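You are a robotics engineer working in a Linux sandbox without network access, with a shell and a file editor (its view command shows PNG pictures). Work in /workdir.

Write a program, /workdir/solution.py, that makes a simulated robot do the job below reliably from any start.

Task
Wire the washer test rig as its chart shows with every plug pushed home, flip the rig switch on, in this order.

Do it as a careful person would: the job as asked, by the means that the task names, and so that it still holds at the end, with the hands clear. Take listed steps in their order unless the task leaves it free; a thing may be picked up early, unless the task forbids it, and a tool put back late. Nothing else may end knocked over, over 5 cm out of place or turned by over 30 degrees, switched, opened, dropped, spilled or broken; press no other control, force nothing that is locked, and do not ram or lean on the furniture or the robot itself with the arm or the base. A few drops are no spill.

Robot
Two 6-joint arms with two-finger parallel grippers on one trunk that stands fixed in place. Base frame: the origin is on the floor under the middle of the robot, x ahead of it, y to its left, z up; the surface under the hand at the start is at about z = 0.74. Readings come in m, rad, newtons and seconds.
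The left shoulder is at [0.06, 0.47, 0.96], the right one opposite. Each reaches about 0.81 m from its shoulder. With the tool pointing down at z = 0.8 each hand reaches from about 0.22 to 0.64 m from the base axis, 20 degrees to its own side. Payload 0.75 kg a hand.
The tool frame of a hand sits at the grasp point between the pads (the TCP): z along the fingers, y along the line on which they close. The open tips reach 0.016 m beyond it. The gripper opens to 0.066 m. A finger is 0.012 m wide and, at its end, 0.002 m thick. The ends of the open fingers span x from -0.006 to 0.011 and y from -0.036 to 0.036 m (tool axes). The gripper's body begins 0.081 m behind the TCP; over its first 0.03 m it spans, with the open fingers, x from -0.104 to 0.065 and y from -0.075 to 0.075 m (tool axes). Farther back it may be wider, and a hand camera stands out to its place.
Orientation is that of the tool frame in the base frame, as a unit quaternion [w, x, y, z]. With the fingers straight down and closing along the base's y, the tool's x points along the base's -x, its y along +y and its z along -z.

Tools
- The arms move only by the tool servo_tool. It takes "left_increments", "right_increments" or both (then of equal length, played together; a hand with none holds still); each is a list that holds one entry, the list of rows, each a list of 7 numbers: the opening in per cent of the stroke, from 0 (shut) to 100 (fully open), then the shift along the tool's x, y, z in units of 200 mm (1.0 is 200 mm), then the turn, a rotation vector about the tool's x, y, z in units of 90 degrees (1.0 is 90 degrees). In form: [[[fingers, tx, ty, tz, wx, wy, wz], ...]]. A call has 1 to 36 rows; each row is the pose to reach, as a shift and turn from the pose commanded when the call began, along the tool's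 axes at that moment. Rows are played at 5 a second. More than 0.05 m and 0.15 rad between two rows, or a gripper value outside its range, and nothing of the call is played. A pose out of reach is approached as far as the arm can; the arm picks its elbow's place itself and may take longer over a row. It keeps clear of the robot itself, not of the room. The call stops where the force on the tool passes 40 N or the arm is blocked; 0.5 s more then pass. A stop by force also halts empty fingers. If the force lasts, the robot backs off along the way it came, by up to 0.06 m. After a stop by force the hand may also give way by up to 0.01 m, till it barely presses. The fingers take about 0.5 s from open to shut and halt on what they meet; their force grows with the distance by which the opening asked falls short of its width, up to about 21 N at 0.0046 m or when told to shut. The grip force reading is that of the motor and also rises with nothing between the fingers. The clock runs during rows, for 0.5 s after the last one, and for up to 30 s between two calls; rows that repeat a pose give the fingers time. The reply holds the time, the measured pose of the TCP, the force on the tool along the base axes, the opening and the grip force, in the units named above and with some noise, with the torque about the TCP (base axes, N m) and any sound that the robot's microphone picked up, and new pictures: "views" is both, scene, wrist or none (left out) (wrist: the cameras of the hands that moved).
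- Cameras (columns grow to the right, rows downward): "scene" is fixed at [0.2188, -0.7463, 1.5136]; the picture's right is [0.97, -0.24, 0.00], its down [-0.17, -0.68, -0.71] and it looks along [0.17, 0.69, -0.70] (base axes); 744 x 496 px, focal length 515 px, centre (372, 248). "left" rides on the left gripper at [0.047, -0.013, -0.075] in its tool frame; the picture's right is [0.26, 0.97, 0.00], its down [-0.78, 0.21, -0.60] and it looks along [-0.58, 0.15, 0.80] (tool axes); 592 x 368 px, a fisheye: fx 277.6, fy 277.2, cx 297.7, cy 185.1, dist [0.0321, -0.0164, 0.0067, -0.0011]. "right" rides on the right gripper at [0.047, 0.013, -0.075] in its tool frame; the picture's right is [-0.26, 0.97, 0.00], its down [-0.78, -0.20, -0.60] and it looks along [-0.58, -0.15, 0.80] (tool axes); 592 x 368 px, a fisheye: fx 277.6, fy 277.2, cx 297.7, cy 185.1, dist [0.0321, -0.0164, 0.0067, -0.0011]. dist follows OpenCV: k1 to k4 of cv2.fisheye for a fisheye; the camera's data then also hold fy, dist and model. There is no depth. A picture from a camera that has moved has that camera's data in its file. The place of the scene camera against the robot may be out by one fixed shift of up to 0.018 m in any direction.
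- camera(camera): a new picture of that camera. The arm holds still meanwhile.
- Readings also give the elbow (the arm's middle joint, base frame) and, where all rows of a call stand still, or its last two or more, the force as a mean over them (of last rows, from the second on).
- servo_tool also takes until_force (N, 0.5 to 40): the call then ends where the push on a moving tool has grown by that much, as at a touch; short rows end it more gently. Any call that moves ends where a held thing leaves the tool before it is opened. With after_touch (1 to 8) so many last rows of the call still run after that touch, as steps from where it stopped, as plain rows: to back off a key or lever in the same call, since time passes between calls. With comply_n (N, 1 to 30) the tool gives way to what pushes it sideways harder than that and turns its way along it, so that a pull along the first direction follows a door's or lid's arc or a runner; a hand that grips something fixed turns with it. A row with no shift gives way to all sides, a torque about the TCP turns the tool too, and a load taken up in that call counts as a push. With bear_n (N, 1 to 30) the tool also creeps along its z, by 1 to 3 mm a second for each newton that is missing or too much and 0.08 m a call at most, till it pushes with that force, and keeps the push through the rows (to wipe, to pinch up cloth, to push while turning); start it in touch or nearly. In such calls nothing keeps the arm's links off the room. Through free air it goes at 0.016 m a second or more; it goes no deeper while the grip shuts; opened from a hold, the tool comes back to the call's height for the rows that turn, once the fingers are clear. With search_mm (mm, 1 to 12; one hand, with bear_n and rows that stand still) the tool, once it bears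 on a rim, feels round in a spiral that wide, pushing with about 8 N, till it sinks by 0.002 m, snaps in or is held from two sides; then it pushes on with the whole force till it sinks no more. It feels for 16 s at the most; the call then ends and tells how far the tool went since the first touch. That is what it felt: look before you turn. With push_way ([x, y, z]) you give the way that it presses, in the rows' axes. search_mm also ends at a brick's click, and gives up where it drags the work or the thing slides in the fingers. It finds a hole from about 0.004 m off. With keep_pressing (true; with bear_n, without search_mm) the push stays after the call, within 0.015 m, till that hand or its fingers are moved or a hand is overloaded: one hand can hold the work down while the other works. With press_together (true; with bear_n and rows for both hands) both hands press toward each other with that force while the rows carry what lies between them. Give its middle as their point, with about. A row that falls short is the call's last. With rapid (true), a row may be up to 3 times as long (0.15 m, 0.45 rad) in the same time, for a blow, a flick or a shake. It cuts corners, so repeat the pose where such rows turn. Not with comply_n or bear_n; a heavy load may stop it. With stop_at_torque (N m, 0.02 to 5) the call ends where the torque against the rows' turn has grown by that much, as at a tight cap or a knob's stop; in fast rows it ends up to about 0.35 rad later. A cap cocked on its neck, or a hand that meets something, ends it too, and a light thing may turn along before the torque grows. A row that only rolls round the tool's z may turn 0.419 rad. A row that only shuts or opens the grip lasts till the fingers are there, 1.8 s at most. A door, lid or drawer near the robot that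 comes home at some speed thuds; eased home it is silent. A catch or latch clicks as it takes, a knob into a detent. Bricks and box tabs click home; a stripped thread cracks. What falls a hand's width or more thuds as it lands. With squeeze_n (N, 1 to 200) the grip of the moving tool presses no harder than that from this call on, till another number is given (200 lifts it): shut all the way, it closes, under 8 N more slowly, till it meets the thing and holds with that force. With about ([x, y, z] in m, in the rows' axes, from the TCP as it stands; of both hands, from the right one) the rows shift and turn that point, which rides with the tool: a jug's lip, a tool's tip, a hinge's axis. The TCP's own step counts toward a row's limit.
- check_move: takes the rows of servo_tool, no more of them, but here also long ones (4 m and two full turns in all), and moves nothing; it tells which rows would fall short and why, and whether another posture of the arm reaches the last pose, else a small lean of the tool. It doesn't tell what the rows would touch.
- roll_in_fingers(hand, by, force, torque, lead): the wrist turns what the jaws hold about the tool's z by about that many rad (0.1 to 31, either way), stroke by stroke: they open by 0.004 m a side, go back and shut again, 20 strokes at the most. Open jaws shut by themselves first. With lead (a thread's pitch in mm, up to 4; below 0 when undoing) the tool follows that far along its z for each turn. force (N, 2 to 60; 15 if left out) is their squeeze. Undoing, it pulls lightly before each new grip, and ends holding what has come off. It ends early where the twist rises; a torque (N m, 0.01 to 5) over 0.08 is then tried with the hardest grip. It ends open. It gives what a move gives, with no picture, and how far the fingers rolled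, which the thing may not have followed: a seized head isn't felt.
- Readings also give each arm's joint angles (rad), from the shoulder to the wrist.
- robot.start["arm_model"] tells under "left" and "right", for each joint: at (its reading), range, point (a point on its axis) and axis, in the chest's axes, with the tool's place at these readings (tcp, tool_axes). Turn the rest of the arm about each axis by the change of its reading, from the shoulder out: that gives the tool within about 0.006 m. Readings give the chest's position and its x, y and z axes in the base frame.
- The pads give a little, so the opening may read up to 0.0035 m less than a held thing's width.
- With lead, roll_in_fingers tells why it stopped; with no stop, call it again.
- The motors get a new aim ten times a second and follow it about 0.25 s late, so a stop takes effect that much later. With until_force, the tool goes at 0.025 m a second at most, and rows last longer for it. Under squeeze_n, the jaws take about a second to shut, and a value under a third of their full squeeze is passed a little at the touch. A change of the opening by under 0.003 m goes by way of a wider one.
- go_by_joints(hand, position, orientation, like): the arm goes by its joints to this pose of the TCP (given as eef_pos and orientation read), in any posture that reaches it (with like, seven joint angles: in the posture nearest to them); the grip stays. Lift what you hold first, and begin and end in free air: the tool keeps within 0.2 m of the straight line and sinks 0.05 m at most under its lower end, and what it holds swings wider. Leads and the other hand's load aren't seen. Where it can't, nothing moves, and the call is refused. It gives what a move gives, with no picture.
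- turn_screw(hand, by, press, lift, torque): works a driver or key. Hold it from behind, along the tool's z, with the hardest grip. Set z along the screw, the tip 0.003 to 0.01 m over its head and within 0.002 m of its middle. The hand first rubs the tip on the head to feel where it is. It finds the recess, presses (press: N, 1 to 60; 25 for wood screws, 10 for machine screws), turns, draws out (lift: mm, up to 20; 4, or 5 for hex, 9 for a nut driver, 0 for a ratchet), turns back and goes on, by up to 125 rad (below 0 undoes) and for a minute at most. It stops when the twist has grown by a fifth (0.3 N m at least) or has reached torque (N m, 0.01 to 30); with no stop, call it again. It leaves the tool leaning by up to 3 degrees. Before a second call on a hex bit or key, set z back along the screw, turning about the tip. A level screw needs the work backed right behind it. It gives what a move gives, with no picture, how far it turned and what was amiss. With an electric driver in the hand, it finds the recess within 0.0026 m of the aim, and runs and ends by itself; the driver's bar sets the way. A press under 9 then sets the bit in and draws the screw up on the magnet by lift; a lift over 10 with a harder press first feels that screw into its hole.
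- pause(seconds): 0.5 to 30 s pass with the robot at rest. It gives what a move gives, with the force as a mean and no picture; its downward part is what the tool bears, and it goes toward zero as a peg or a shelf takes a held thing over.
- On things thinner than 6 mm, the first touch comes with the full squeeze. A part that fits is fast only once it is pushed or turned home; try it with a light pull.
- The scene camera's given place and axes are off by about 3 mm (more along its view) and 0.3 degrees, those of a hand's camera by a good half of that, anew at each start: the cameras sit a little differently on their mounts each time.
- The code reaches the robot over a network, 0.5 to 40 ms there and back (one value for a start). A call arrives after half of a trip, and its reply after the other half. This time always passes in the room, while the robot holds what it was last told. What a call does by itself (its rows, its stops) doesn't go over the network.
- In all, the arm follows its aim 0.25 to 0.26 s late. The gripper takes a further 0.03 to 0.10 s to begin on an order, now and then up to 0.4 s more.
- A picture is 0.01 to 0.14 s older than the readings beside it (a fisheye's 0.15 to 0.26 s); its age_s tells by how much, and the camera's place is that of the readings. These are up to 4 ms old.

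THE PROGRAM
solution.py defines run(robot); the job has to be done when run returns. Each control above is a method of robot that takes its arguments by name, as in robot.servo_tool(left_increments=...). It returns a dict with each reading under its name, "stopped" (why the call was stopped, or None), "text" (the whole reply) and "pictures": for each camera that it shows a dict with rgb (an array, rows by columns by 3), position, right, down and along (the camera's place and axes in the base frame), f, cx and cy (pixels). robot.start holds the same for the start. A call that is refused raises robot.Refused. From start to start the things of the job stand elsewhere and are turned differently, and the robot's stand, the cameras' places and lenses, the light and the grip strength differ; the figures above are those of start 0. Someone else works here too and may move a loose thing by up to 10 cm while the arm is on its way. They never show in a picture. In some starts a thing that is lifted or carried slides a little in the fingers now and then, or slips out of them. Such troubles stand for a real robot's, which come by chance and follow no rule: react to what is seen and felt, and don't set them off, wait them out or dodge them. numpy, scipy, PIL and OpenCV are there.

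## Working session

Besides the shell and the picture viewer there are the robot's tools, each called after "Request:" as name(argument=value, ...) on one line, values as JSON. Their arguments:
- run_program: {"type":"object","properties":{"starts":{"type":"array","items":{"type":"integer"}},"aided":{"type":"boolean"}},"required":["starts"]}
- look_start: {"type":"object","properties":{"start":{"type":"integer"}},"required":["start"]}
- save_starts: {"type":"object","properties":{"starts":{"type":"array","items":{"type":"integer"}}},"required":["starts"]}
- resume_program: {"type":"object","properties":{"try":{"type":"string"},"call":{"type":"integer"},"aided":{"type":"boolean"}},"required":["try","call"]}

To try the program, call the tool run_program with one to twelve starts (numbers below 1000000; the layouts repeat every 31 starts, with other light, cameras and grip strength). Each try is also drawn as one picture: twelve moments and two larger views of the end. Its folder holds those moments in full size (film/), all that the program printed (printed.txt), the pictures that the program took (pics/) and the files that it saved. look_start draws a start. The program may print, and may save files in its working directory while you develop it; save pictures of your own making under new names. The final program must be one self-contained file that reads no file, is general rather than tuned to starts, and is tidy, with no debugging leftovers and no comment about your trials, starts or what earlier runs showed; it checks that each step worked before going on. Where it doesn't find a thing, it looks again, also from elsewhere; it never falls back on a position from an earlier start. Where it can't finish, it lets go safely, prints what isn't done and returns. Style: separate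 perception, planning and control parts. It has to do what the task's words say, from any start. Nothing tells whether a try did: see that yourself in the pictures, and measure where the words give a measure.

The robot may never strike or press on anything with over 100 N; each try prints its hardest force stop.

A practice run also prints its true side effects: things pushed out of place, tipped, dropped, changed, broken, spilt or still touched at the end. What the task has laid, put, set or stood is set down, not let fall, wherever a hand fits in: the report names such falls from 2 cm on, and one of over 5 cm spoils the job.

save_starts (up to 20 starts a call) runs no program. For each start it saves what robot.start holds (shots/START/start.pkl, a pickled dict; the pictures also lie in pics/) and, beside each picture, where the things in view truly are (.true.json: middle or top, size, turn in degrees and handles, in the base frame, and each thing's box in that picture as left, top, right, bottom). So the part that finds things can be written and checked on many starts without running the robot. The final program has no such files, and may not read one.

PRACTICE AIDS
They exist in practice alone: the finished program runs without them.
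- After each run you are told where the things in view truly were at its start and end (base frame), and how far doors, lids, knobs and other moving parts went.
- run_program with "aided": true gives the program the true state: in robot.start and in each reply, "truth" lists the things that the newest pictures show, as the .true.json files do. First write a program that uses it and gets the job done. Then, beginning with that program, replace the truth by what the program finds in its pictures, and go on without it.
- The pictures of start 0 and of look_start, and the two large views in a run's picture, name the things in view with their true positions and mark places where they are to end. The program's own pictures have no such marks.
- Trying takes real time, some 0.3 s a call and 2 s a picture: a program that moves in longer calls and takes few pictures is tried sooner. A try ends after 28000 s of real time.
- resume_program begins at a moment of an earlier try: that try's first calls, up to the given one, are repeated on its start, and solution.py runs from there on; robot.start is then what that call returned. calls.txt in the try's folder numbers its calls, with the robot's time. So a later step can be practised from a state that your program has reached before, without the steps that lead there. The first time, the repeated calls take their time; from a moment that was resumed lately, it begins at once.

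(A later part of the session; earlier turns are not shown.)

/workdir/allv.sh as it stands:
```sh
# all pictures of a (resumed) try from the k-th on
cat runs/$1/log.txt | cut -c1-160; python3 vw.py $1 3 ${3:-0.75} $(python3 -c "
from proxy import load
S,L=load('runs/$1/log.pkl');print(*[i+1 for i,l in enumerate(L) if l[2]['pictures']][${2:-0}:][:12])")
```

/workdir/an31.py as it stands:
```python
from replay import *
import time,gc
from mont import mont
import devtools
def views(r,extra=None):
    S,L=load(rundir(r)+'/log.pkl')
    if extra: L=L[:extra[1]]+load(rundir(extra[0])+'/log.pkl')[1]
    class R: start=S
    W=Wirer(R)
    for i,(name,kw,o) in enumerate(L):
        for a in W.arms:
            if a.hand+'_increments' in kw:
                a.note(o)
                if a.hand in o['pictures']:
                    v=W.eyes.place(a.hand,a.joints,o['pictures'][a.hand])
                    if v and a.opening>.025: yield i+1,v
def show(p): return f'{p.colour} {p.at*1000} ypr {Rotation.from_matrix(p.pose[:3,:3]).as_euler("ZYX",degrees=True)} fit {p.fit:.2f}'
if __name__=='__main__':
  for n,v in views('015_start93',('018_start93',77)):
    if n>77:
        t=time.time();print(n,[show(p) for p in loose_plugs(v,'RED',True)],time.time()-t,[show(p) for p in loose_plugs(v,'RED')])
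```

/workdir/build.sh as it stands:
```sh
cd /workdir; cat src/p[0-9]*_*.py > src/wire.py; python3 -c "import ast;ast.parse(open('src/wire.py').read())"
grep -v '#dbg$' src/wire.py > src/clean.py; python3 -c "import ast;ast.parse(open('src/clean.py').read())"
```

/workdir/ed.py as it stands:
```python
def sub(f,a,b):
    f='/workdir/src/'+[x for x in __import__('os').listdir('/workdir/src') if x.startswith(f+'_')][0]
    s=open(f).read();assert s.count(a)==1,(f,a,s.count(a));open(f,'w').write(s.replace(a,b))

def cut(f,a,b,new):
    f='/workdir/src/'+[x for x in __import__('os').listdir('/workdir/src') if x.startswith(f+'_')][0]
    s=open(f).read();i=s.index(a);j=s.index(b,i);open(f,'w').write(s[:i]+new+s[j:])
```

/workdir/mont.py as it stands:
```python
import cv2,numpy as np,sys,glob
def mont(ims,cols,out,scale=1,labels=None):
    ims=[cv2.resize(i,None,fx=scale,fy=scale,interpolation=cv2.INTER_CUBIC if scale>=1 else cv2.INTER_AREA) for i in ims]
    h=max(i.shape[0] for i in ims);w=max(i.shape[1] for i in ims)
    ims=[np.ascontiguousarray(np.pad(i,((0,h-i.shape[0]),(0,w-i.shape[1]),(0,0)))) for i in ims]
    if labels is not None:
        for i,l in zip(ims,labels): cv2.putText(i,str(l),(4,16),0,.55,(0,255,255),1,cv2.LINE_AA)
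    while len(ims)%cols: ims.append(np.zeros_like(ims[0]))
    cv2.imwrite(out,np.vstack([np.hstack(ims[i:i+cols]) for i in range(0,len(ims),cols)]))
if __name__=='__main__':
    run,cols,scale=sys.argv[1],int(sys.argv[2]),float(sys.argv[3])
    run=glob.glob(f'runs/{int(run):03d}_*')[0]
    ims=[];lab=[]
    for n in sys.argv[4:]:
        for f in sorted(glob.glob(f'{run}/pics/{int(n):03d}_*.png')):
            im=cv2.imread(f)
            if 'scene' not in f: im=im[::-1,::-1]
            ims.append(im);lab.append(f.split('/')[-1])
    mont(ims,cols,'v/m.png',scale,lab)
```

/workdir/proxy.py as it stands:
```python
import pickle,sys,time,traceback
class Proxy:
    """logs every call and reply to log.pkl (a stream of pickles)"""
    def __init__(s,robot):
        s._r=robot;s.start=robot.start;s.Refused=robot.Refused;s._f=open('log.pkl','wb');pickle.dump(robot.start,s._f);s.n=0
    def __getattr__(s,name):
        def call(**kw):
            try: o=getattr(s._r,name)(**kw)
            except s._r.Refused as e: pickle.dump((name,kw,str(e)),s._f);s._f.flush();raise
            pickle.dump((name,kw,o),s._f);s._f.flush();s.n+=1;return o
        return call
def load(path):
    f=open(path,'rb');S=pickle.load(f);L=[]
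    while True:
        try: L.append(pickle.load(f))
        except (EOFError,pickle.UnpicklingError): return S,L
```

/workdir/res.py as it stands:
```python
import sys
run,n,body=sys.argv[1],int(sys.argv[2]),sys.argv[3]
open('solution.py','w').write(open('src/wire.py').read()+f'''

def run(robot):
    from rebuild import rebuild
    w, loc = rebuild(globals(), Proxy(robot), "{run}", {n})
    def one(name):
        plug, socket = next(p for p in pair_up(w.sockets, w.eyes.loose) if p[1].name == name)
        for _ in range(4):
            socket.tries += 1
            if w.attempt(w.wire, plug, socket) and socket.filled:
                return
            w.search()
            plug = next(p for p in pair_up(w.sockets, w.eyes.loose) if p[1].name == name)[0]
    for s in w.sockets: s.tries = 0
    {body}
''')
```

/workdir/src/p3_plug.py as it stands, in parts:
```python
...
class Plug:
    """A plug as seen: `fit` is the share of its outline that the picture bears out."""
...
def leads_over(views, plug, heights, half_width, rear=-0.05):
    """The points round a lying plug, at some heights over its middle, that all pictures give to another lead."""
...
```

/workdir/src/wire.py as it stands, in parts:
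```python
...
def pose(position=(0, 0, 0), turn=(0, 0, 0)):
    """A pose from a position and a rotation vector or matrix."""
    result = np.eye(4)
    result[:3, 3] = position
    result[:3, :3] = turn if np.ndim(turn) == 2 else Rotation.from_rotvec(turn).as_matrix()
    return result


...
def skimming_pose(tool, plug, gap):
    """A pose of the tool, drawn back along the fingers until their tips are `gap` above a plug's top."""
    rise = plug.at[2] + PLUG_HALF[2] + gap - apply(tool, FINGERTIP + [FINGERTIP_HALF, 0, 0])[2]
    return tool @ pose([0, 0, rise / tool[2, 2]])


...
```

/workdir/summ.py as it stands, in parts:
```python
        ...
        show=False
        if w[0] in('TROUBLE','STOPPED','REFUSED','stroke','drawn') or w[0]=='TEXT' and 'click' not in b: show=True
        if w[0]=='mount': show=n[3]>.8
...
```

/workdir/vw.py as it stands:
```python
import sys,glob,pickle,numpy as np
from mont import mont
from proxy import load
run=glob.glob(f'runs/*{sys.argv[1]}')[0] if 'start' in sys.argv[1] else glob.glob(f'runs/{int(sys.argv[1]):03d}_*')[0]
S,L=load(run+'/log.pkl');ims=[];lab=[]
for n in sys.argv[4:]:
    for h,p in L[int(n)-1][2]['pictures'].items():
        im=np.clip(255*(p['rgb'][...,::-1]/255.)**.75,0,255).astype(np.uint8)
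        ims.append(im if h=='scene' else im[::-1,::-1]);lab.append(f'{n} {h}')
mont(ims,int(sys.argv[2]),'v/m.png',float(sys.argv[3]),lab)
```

```bash
cd /workdir; sh allv.sh 034_start150 1 | grep -v "near\|push\|feed"; cp v/m.png v/m1.png;  python3 res.py 020_start101 104 "$(cat nosweep.txt)
    one('D')"
```

```text
   0    0   65 wire GREEN D [-123.7   77.4    7.1] -13.4
   1  386   81   seen [-123.3   76.7    7.5] -10.4 fit 0.859 up 0.999 marks 11
   1  386   81   plan left 0.053 25 0 0 [-14. -22.  46.]
   2  388   84   seen [-123.4   76.5    8.2] -10.9 fit 0.926 up 0.999 marks 7
   2  388   84   room [19. 19.]
   4  391   88   down [ 1.2  0.5 -0.1] [-5.7  5.6  4.4]
   5  393   91   shut 19.3
   6  393   93   on top 0.204
   9  397  100   pinch BLUE 2.6 [ 1.3 -1.3 -0.7]
  13  404  113 TROUBLE the BLUE lead had to be lifted off the GREEN plug
  13  404  113 wire GREEN D [-114.6   87.2    7.4] -4.7
  15  407  116   seen [-114.6   87.1    7.2] -3.7 fit 0.891 up 1.000 marks 12
  15  407  116   plan left 0.050 25 0 0 [-14. -22.  46.]
  16  410  119   seen [-114.4   87.1    7.5] -4.7 fit 0.832 up 1.000 marks 2
  16  410  119   liked [-17.5   6.6]
  19  414  122   stroke [-122.3   87.7   18.6] [-109.9   90.8   18.6] [-0.4 -0.8 -0.4] [-5.4  5.7  4. ]
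  20  416  125   seen [-114.6   86.9    7.8] -4.6 fit 0.924 up 1.000 marks 5
  20  416  125   room [19. 19.]
  22  418  127   down [-0.8  2.3  0. ] [-6.7  4.6  4.5]
  23  420  129   shut 18.9
  23  420  129   drawn out
  25  425  140   held 0.800 [-0.1 -0.1  1.2 -7.8 28.2  2.8] marks 7
  33  436  156   seated D 0.929 [-0.8 -0.5 -0.1 -7.6  1.3  4.2]
```

Request:
resume_program(try="020_start101", call=104)

```text
start 101: the program ran to its end; ended at 283 s after 35 calls; force stops 0; side effects: none; picture: runs/035_start101/film.png
truly, at the start (base frame, m): blue lead middle [0.306, 0.178, 0.743]; blue plug middle [0.421, -0.026, 0.748], turned -93.0 degrees; blue plug middle [0.434, 0.373, 0.748], turned -91.0 degrees; green lead middle [0.286, 0.18, 0.744]; green plug middle [0.377, 0.035, 0.748], turned -90.0 degrees; green plug middle [0.395, 0.323, 0.748], turned -88.0 degrees; red lead middle [0.338, 0.184, 0.743]; red plug middle [0.394, 0.085, 0.748], turned -98.0 degrees; red plug middle [0.418, 0.264, 0.748], turned -98.0 degrees; yellow lead middle [0.317, -0.259, 0.745]; yellow plug middle [0.419, -0.206, 0.748], turned -115.0 degrees; yellow plug middle [0.336, -0.375, 0.748], turned -121.0 degrees; orange lead middle [0.316, -0.271, 0.743]; orange plug middle [0.408, -0.123, 0.748], turned -87.0 degrees; orange plug middle [0.421, -0.412, 0.748], turned -87.0 degrees; purple lead middle [0.294, -0.285, 0.743]
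truly, at the end (base frame, m): blue lead middle [0.405, 0.063, 0.768]; blue plug middle [0.476, 0.06, 0.786], turned -89.0 degrees; blue plug middle [0.392, 0.324, 0.749], turned -19.0 degrees; green lead middle [0.36, 0.092, 0.755]; green plug middle [0.475, -0.07, 0.785], turned -95.0 degrees; green plug middle [0.402, 0.292, 0.748], turned -57.0 degrees; red lead middle [0.337, 0.18, 0.743]; red plug middle [0.395, 0.085, 0.748], turned -95.0 degrees; red plug middle [0.418, 0.263, 0.748], turned -94.0 degrees; yellow lead middle [0.395, -0.203, 0.77]; yellow plug middle [0.475, -0.16, 0.786], turned -91.0 degrees; yellow plug middle [0.475, -0.245, 0.786], turned -90.0 degrees; orange lead middle [0.368, -0.229, 0.76]; orange plug middle [0.476, -0.116, 0.786], turned -90.0 degrees; orange plug middle [0.476, -0.345, 0.786], turned -90.0 degrees; purple lead middle [0.335, -0.244, 0.747]
Setback: the BLUE lead had to be lifted off the GREEN plug.
```

```bash
cd /workdir; sh allv.sh 035_start101 1 | grep -v "near\|push\|feed"; python3 -c "
import cv2,numpy as np
a,b=cv2.imread('v/m1.png'),cv2.imread('v/m.png');cv2.imwrite('v/m2.png',np.vstack([a[:552],b[:552]]))"
```

```text
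   0    0  213 wire GREEN D [-109.3   85.7    7.1] -1.6
   1  234  228   seen [-109.4   84.8    7.7] -2.2 fit 0.887 up 1.000 marks 10
   1  234  229   plan right 0.169 25 0 0 [-14. -22.  46.]
   2  236  232   seen [-109.8   84.9    8.4] -2.4 fit 0.904 up 1.000 marks 9
   2  236  232   room [19.  1.]
   6  242  236   down [0.2 0.6 0.9] [-3.9 -8.   2.8]
   7  243  238   shut 19.0
   8  244  240   on top 0.218
  11  248  246   pinch BLUE 2.3 [-0.3 -0.3  0.9]
  15  254  259 TROUBLE the BLUE lead had to be lifted off the GREEN plug
  15  254  259 wire GREEN D [-103.2   88.2    7.3] -0.144
  17  257  263   seen [-103.2   87.8    7.4] -1.2 fit 0.959 up 0.999 marks 9
  17  257  263   plan right 0.260 25 0 0 [-14. -22.  46.]
  18  260  266   seen [-103.8   88.2    8.2] -0.631 fit 0.914 up 1.000 marks 10
  18  260  266   room [19. 19.]
  20  263  269   down [-1.5 -1.5 -0. ] [ -5.9 -12.5   2.9]
  21  264  271   shut 19.1
  22  268  283   held 0.764 [  0.6  -0.3   0.    8.7  12.  -24.7] marks 6
  35  283  324   seated D 0.945 [ -2.1   1.6  -0.5  14.6 -31.  -75.5]
```

View /workdir/v/m2.png

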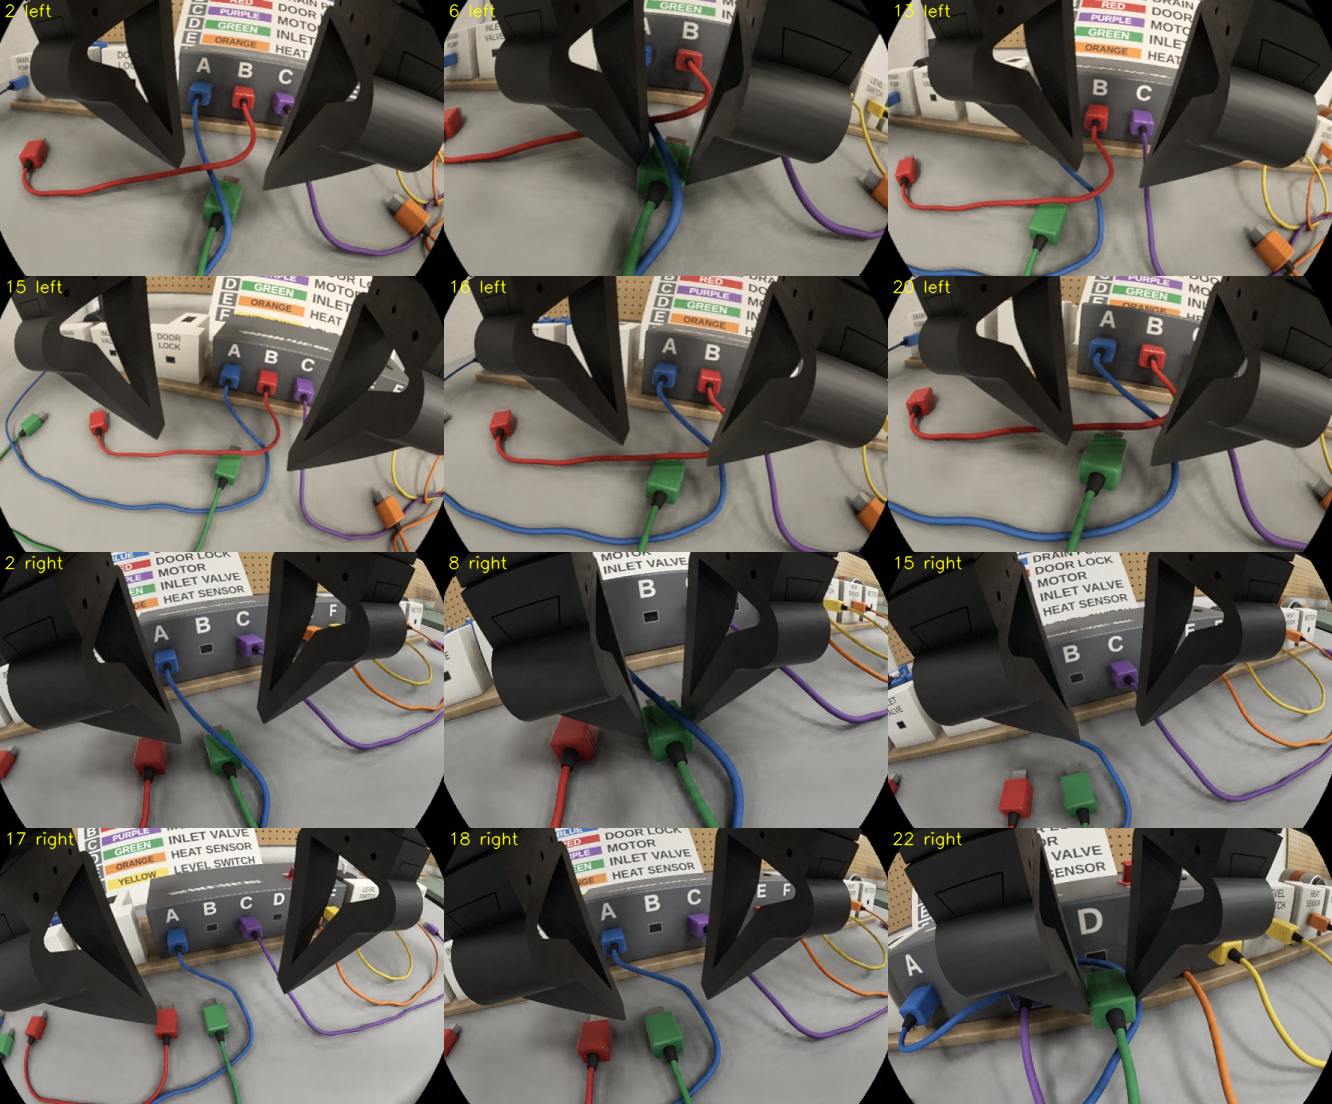

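```bash
cd /workdir; tail -22 runs/035_start101/log.txt | cut -c1-140; python3 vw.py 035_start101 2 1.2 18 22 $(python3 -c "
from proxy import load
S,L=load('runs/035_start101/log.pkl');print(*[i+1 for i,l in enumerate(L) if l[2]['pictures'] and i>22])"); sed -n '/wire GREEN D/,/wire PURPLE MOTOR/p' runs/020_start101/log.txt | cut -c1-140
```

```text
  11  248  246   pinch BLUE 2.3 [-0.3 -0.3  0.9]
  15  254  259 TROUBLE the BLUE lead had to be lifted off the GREEN plug
  15  254  259 wire GREEN D [-103.2   88.2    7.3] -0.144
  17  257  263   seen [-103.2   87.8    7.4] -1.2 fit 0.959 up 0.999 marks 9
  17  257  263   plan right 0.260 25 0 0 [-14. -22.  46.]
  18  260  266   seen [-103.8   88.2    8.2] -0.631 fit 0.914 up 1.000 marks 10
  18  260  266   room [19. 19.]
  19  262  267    near [-0.1  0.8 -0.3]
  20  263  269   down [-1.5 -1.5 -0. ] [ -5.9 -12.5   2.9]
  21  264  271   shut 19.1
  22  268  283   held 0.764 [  0.6  -0.3   0.    8.7  12.  -24.7] marks 6
  23  269  287    near [-0.3 -0.4 -0.9]
  24  270  293    feed [ 5.6  0.7 -0.7] [-11.5 -10.8   3.9]
  25  272  296    push [ 7.5  0.2 -0.5] [-16.1 -12.    4. ] True False
  26  273  299    push [ 8.   0.1 -0.5] [-16.2  -8.6   4.9] True False
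  27  274  301    push [ 8.7  0.3 -0.5] [-22.8 -14.4   5.4] True False
  28  275  305    push [ 9.9  0.1 -0.8] [-26.3 -16.2   5.4] True False
  29  276  307    push [10.2 -0.1 -0.7] [-23.8 -10.8   6.5] True False
  30  277  309    push [10.8 -0.3 -1.1] [-31.8 -18.6   6. ] True False
  31  278  310    push [11.1 -0.4 -1.1] [-32.  -17.    6.2] True False
  32  279  314    push [13.1 -0.4 -1.6] [-33.8 -17.1   4.6] True True
  35  283  324   seated D 0.945 [ -2.1   1.6  -0.5  14.6 -31.  -75.5]
 104  200  209 wire GREEN D [-109.3   85.7    7.1] -1.6
 105  204  213   seen [-109.1   84.8    7.5] -2.1 fit 0.908 up 1.000 marks 10
 105  204  213   plan right 0.173 25 0 0 [-14. -22.  46.]
 106  206  216   seen [-109.7   84.9    8.3] -2.7 fit 0.901 up 0.999 marks 9
 109  210  219   stroke [-106.1   75.7   19.5] [-118.2   94.5   19.5] [ 2.5 -0.9  0.6] [ -5.1 -15.    1.3]
 110  212  223   seen [-115.   100.1    8.1] -8.1 fit 0.845 up 1.000 marks 7
 110  212  223   room [ 1. 19.]
 111  213  225    near [ 2.   0.4 -0.2]
 112  215  226   down [-0.8  1.3  2.5] [ -5.6 -13.7   2. ]
 113  216  228   shut 19.1
 114  220  237   held 0.773 [ 1.5 -0.1  0.3 -1.4 33.2 12.2] marks 7
 115  221  240    near [0.1 0.4 0.5]
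 116  222  244    feed [-0.2  1.8 -3.5] [-17.  -11.    7.1]
 117  224  246    feed [-0.1  2.3 -4.2] [-21.6 -15.1   8.4]
 118  225  252   held 0.684 [ -0.2   0.    0.3   2.6 -13.9  -8.6] marks 7
 119  227  256    near [-0.8  1.   0.4]
 120  228  260    feed [ 5.7  1.5 -0.7] [-14.5  -9.7   4.6]
 121  229  262    push [7.1 0.5 0.5] [-18.9 -11.5   4.2] True False
 122  230  265    push [8.  0.5 0.5] [-21.9 -12.8   4.5] True False
 123  232  267    push [10.7  0.3  0.6] [-19.2  -9.5   4.3] True True
 126  235  275   seated D 0.883 [ -1.3   0.2   0.5   8.4  18.2 -23.9]
 126  235  275 order cost 0.104
 126  235  275 wire PURPLE MOTOR [ -55.4 -426.1    7.9] 0.255
```

View /workdir/v/m.png

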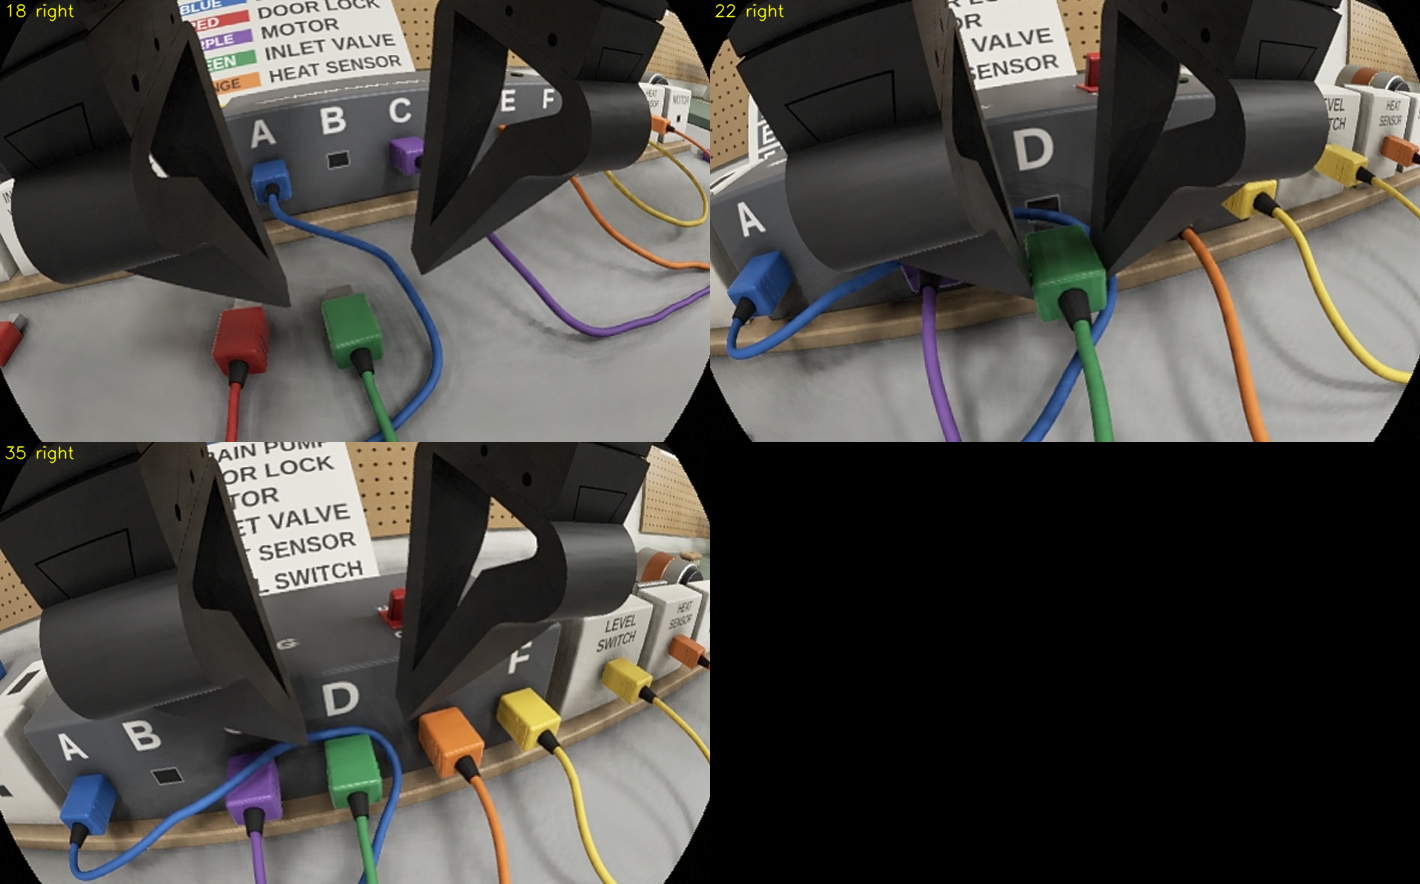

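```bash
cd /workdir; python3 - <<'E'
from ed import sub,cut
sub('p3','''    """Whether another lead lies on or just before a plug's nose, and might be lifted with it."""
    return len(leads_over([view], plug, [0.006], 0.006, rear=0.008)) > 3''','''    """Whether another lead may lie on or arch over a plug's nose, and would be lifted with it."""
    return len(leads_over([view], plug, np.arange(0.006, 0.035, 0.004), 0.006, rear=0.008)) > 8''')
E
sh build.sh; cat > an43.py <<'E'
from an31 import *
D=pickle.load(open('seen.pkl','rb'));R=[]
for r,n,v,c,P,f in D:
    if norm(v.pose[:3,3]-P[:3,3])>0.16: continue
    v.grey=cv2.cvtColor(v.rgb,cv2.COLOR_RGB2GRAY).astype(np.float32);p=Plug(c,P,f)
    R.append((len(leads_over([v], p, [0.006], 0.006, rear=0.008)),len(leads_over([v], p, np.arange(0.006, 0.035, 0.004), 0.006, rear=0.008))))
    v.grey=None;v.__dict__.pop('masks')
R=np.array(R);print(len(R),(R[:,0]>3).sum(),(R[:,1]>8).sum(),((R[:,0]>3)&(R[:,1]<=8)).sum(),sorted(R[:,1].tolist()))
E
python3 an43.py; python3 res.py 020_start101 104 "$(cat nosweep.txt)
    one('D')"
```

```text
101 23 32 0 [0, 0, 0, 0, 0, 0, 0, 0, 0, 0, 0, 0, 0, 0, 0, 0, 0, 0, 0, 0, 0, 0, 0, 0, 0, 0, 0, 0, 0, 0, 0, 0, 0, 0, 0, 0, 0, 0, 0, 0, 0, 0, 0, 0, 0, 0, 0, 0, 0, 0, 0, 0, 1, 1, 1, 1, 1, 1, 1, 2, 2, 2, 2, 3, 3, 3, 3, 3, 4, 10, 14, 22, 31, 35, 36, 36, 55, 58, 59, 74, 78, 93, 100, 104, 105, 106, 110, 118, 169, 177, 205, 214, 231, 254, 261, 321, 333, 339, 353, 355, 531]
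```

Request:
resume_program(try="020_start101", call=104)

```text
start 101: the program ran to its end; ended at 285 s after 36 calls; force stops 0; side effects: none; picture: runs/036_start101/film.png
truly, at the start (base frame, m): blue lead middle [0.306, 0.178, 0.743]; blue plug middle [0.421, -0.026, 0.748], turned -93.0 degrees; blue plug middle [0.434, 0.373, 0.748], turned -91.0 degrees; green lead middle [0.286, 0.18, 0.744]; green plug middle [0.377, 0.035, 0.748], turned -90.0 degrees; green plug middle [0.395, 0.323, 0.748], turned -88.0 degrees; red lead middle [0.338, 0.184, 0.743]; red plug middle [0.394, 0.085, 0.748], turned -98.0 degrees; red plug middle [0.418, 0.264, 0.748], turned -98.0 degrees; yellow lead middle [0.317, -0.259, 0.745]; yellow plug middle [0.419, -0.206, 0.748], turned -115.0 degrees; yellow plug middle [0.336, -0.375, 0.748], turned -121.0 degrees; orange lead middle [0.316, -0.271, 0.743]; orange plug middle [0.408, -0.123, 0.748], turned -87.0 degrees; orange plug middle [0.421, -0.412, 0.748], turned -87.0 degrees; purple lead middle [0.294, -0.285, 0.743]
truly, at the end (base frame, m): blue lead middle [0.332, 0.196, 0.75]; blue plug middle [0.476, 0.06, 0.786], turned -90.0 degrees; blue plug middle [0.434, 0.373, 0.748], turned -93.0 degrees; green lead middle [0.344, 0.087, 0.755]; green plug middle [0.476, -0.072, 0.786], turned -90.0 degrees; green plug middle [0.378, 0.292, 0.748], turned -48.0 degrees; red lead middle [0.338, 0.184, 0.743]; red plug middle [0.394, 0.085, 0.748], turned -97.0 degrees; red plug middle [0.418, 0.264, 0.748], turned -98.0 degrees; yellow lead middle [0.395, -0.203, 0.77]; yellow plug middle [0.475, -0.16, 0.786], turned -91.0 degrees; yellow plug middle [0.475, -0.245, 0.786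], turned -90.0 degrees; orange lead middle [0.368, -0.229, 0.76]; orange plug middle [0.476, -0.116, 0.786], turned -90.0 degrees; orange plug middle [0.476, -0.345, 0.786], turned -90.0 degrees; purple lead middle [0.334, -0.244, 0.749]
Setback: the BLUE lead had to be lifted off the GREEN plug.
```

```bash
cd /workdir; sh allv.sh 036_start101 3 | grep -v "near"
```

```text
   0    0   34 wire GREEN D [-109.3   85.7    7.1] -1.6
   1  234   51   seen [-109.2   84.7    7.5] -2.1 fit 0.921 up 1.000 marks 10
   1  234   51   plan right 0.168 25 0 0 [-14. -22.  46.]
   2  236   54   seen [-109.4   84.8    8. ] -3.0 fit 0.854 up 1.000 marks 9
   2  236   54   room [19.  1.]
   6  242   59   down [-0.3 -0.9  0.5] [ -5.4 -11.3   2.9]
   7  243   60   shut 19.0
   8  244   63   on top 0.210
  11  248   69   pinch BLUE 1.9 [ 0.2 -2.3  1.6]
  15  254   84 TROUBLE the BLUE lead had to be lifted off the GREEN plug
  15  254   84 wire GREEN D [-103.5   86.2    7.3] -1.3
  17  257   88   seen [-103.6   86.     7.4] -2.1 fit 0.987 up 1.000 marks 9
  17  257   88   plan right 0.240 25 0 0 [-14. -22.  46.]
  18  260   91   seen [-103.7   86.1    7.7] -2.0 fit 0.934 up 1.000 marks 8
  18  260   92   room [19. 19.]
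  20  263   95   down [-1.3 -1.  -0.1] [ -5.7 -11.4   3.5]
  21  264   98   shut 18.9
  21  264   98   drawn out
  23  269  111   held 0.754 [ -0.3  -0.2   1.1   7.8   1.6 -15.5] marks 6
  29  277  132    feed [ 5.5  0.8 -0.2] [-12.1 -11.9   4.2]
  30  278  135    push [7.1 0.5 0.1] [-18.1 -13.7   5.7] True False
  31  279  138    push [7.6 0.3 0.1] [-12.   -5.    5.8] True False
  32  280  140    push [7.9 0.3 0.1] [-20.1 -13.8   4.4] True False
  33  281  142    push [11.3  0.2  0.1] [-15.8  -8.3   2.9] True True
  36  285  148   seated D 0.914 [-0.5  0.2  0.  20.  11.3 -8.3]
```

View /workdir/v/m.png

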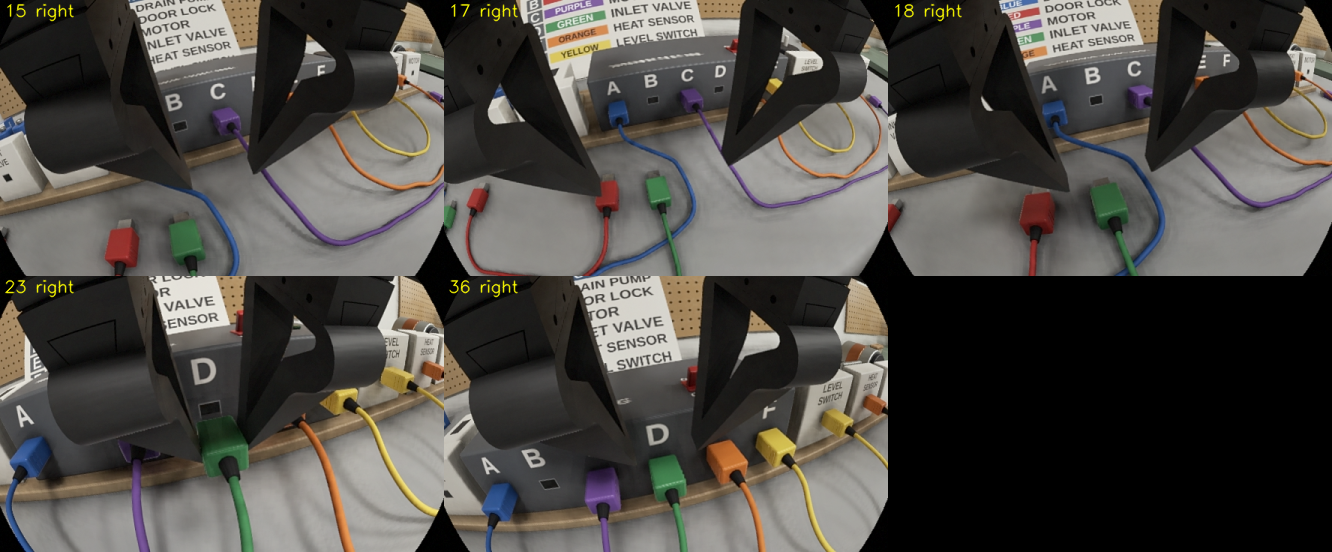

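```bash
cd /workdir; python3 - <<'E'
from ed import sub
sub('p7','skimming_pose(gripping, plug, 0.0005)','skimming_pose(gripping, plug, 0)')
E
sed -i 's/^        if w\[0\]==.mount.: show/        if w[0]=="pinch": show=True\n        if w[0]=="on": show=n[0]>.015\n&/' summ.py; sed -i "s/,'stroke','drawn')/,'stroke')/" summ.py; sh build.sh; cp src/wire.py solution.py
```

```text
(no output)
```

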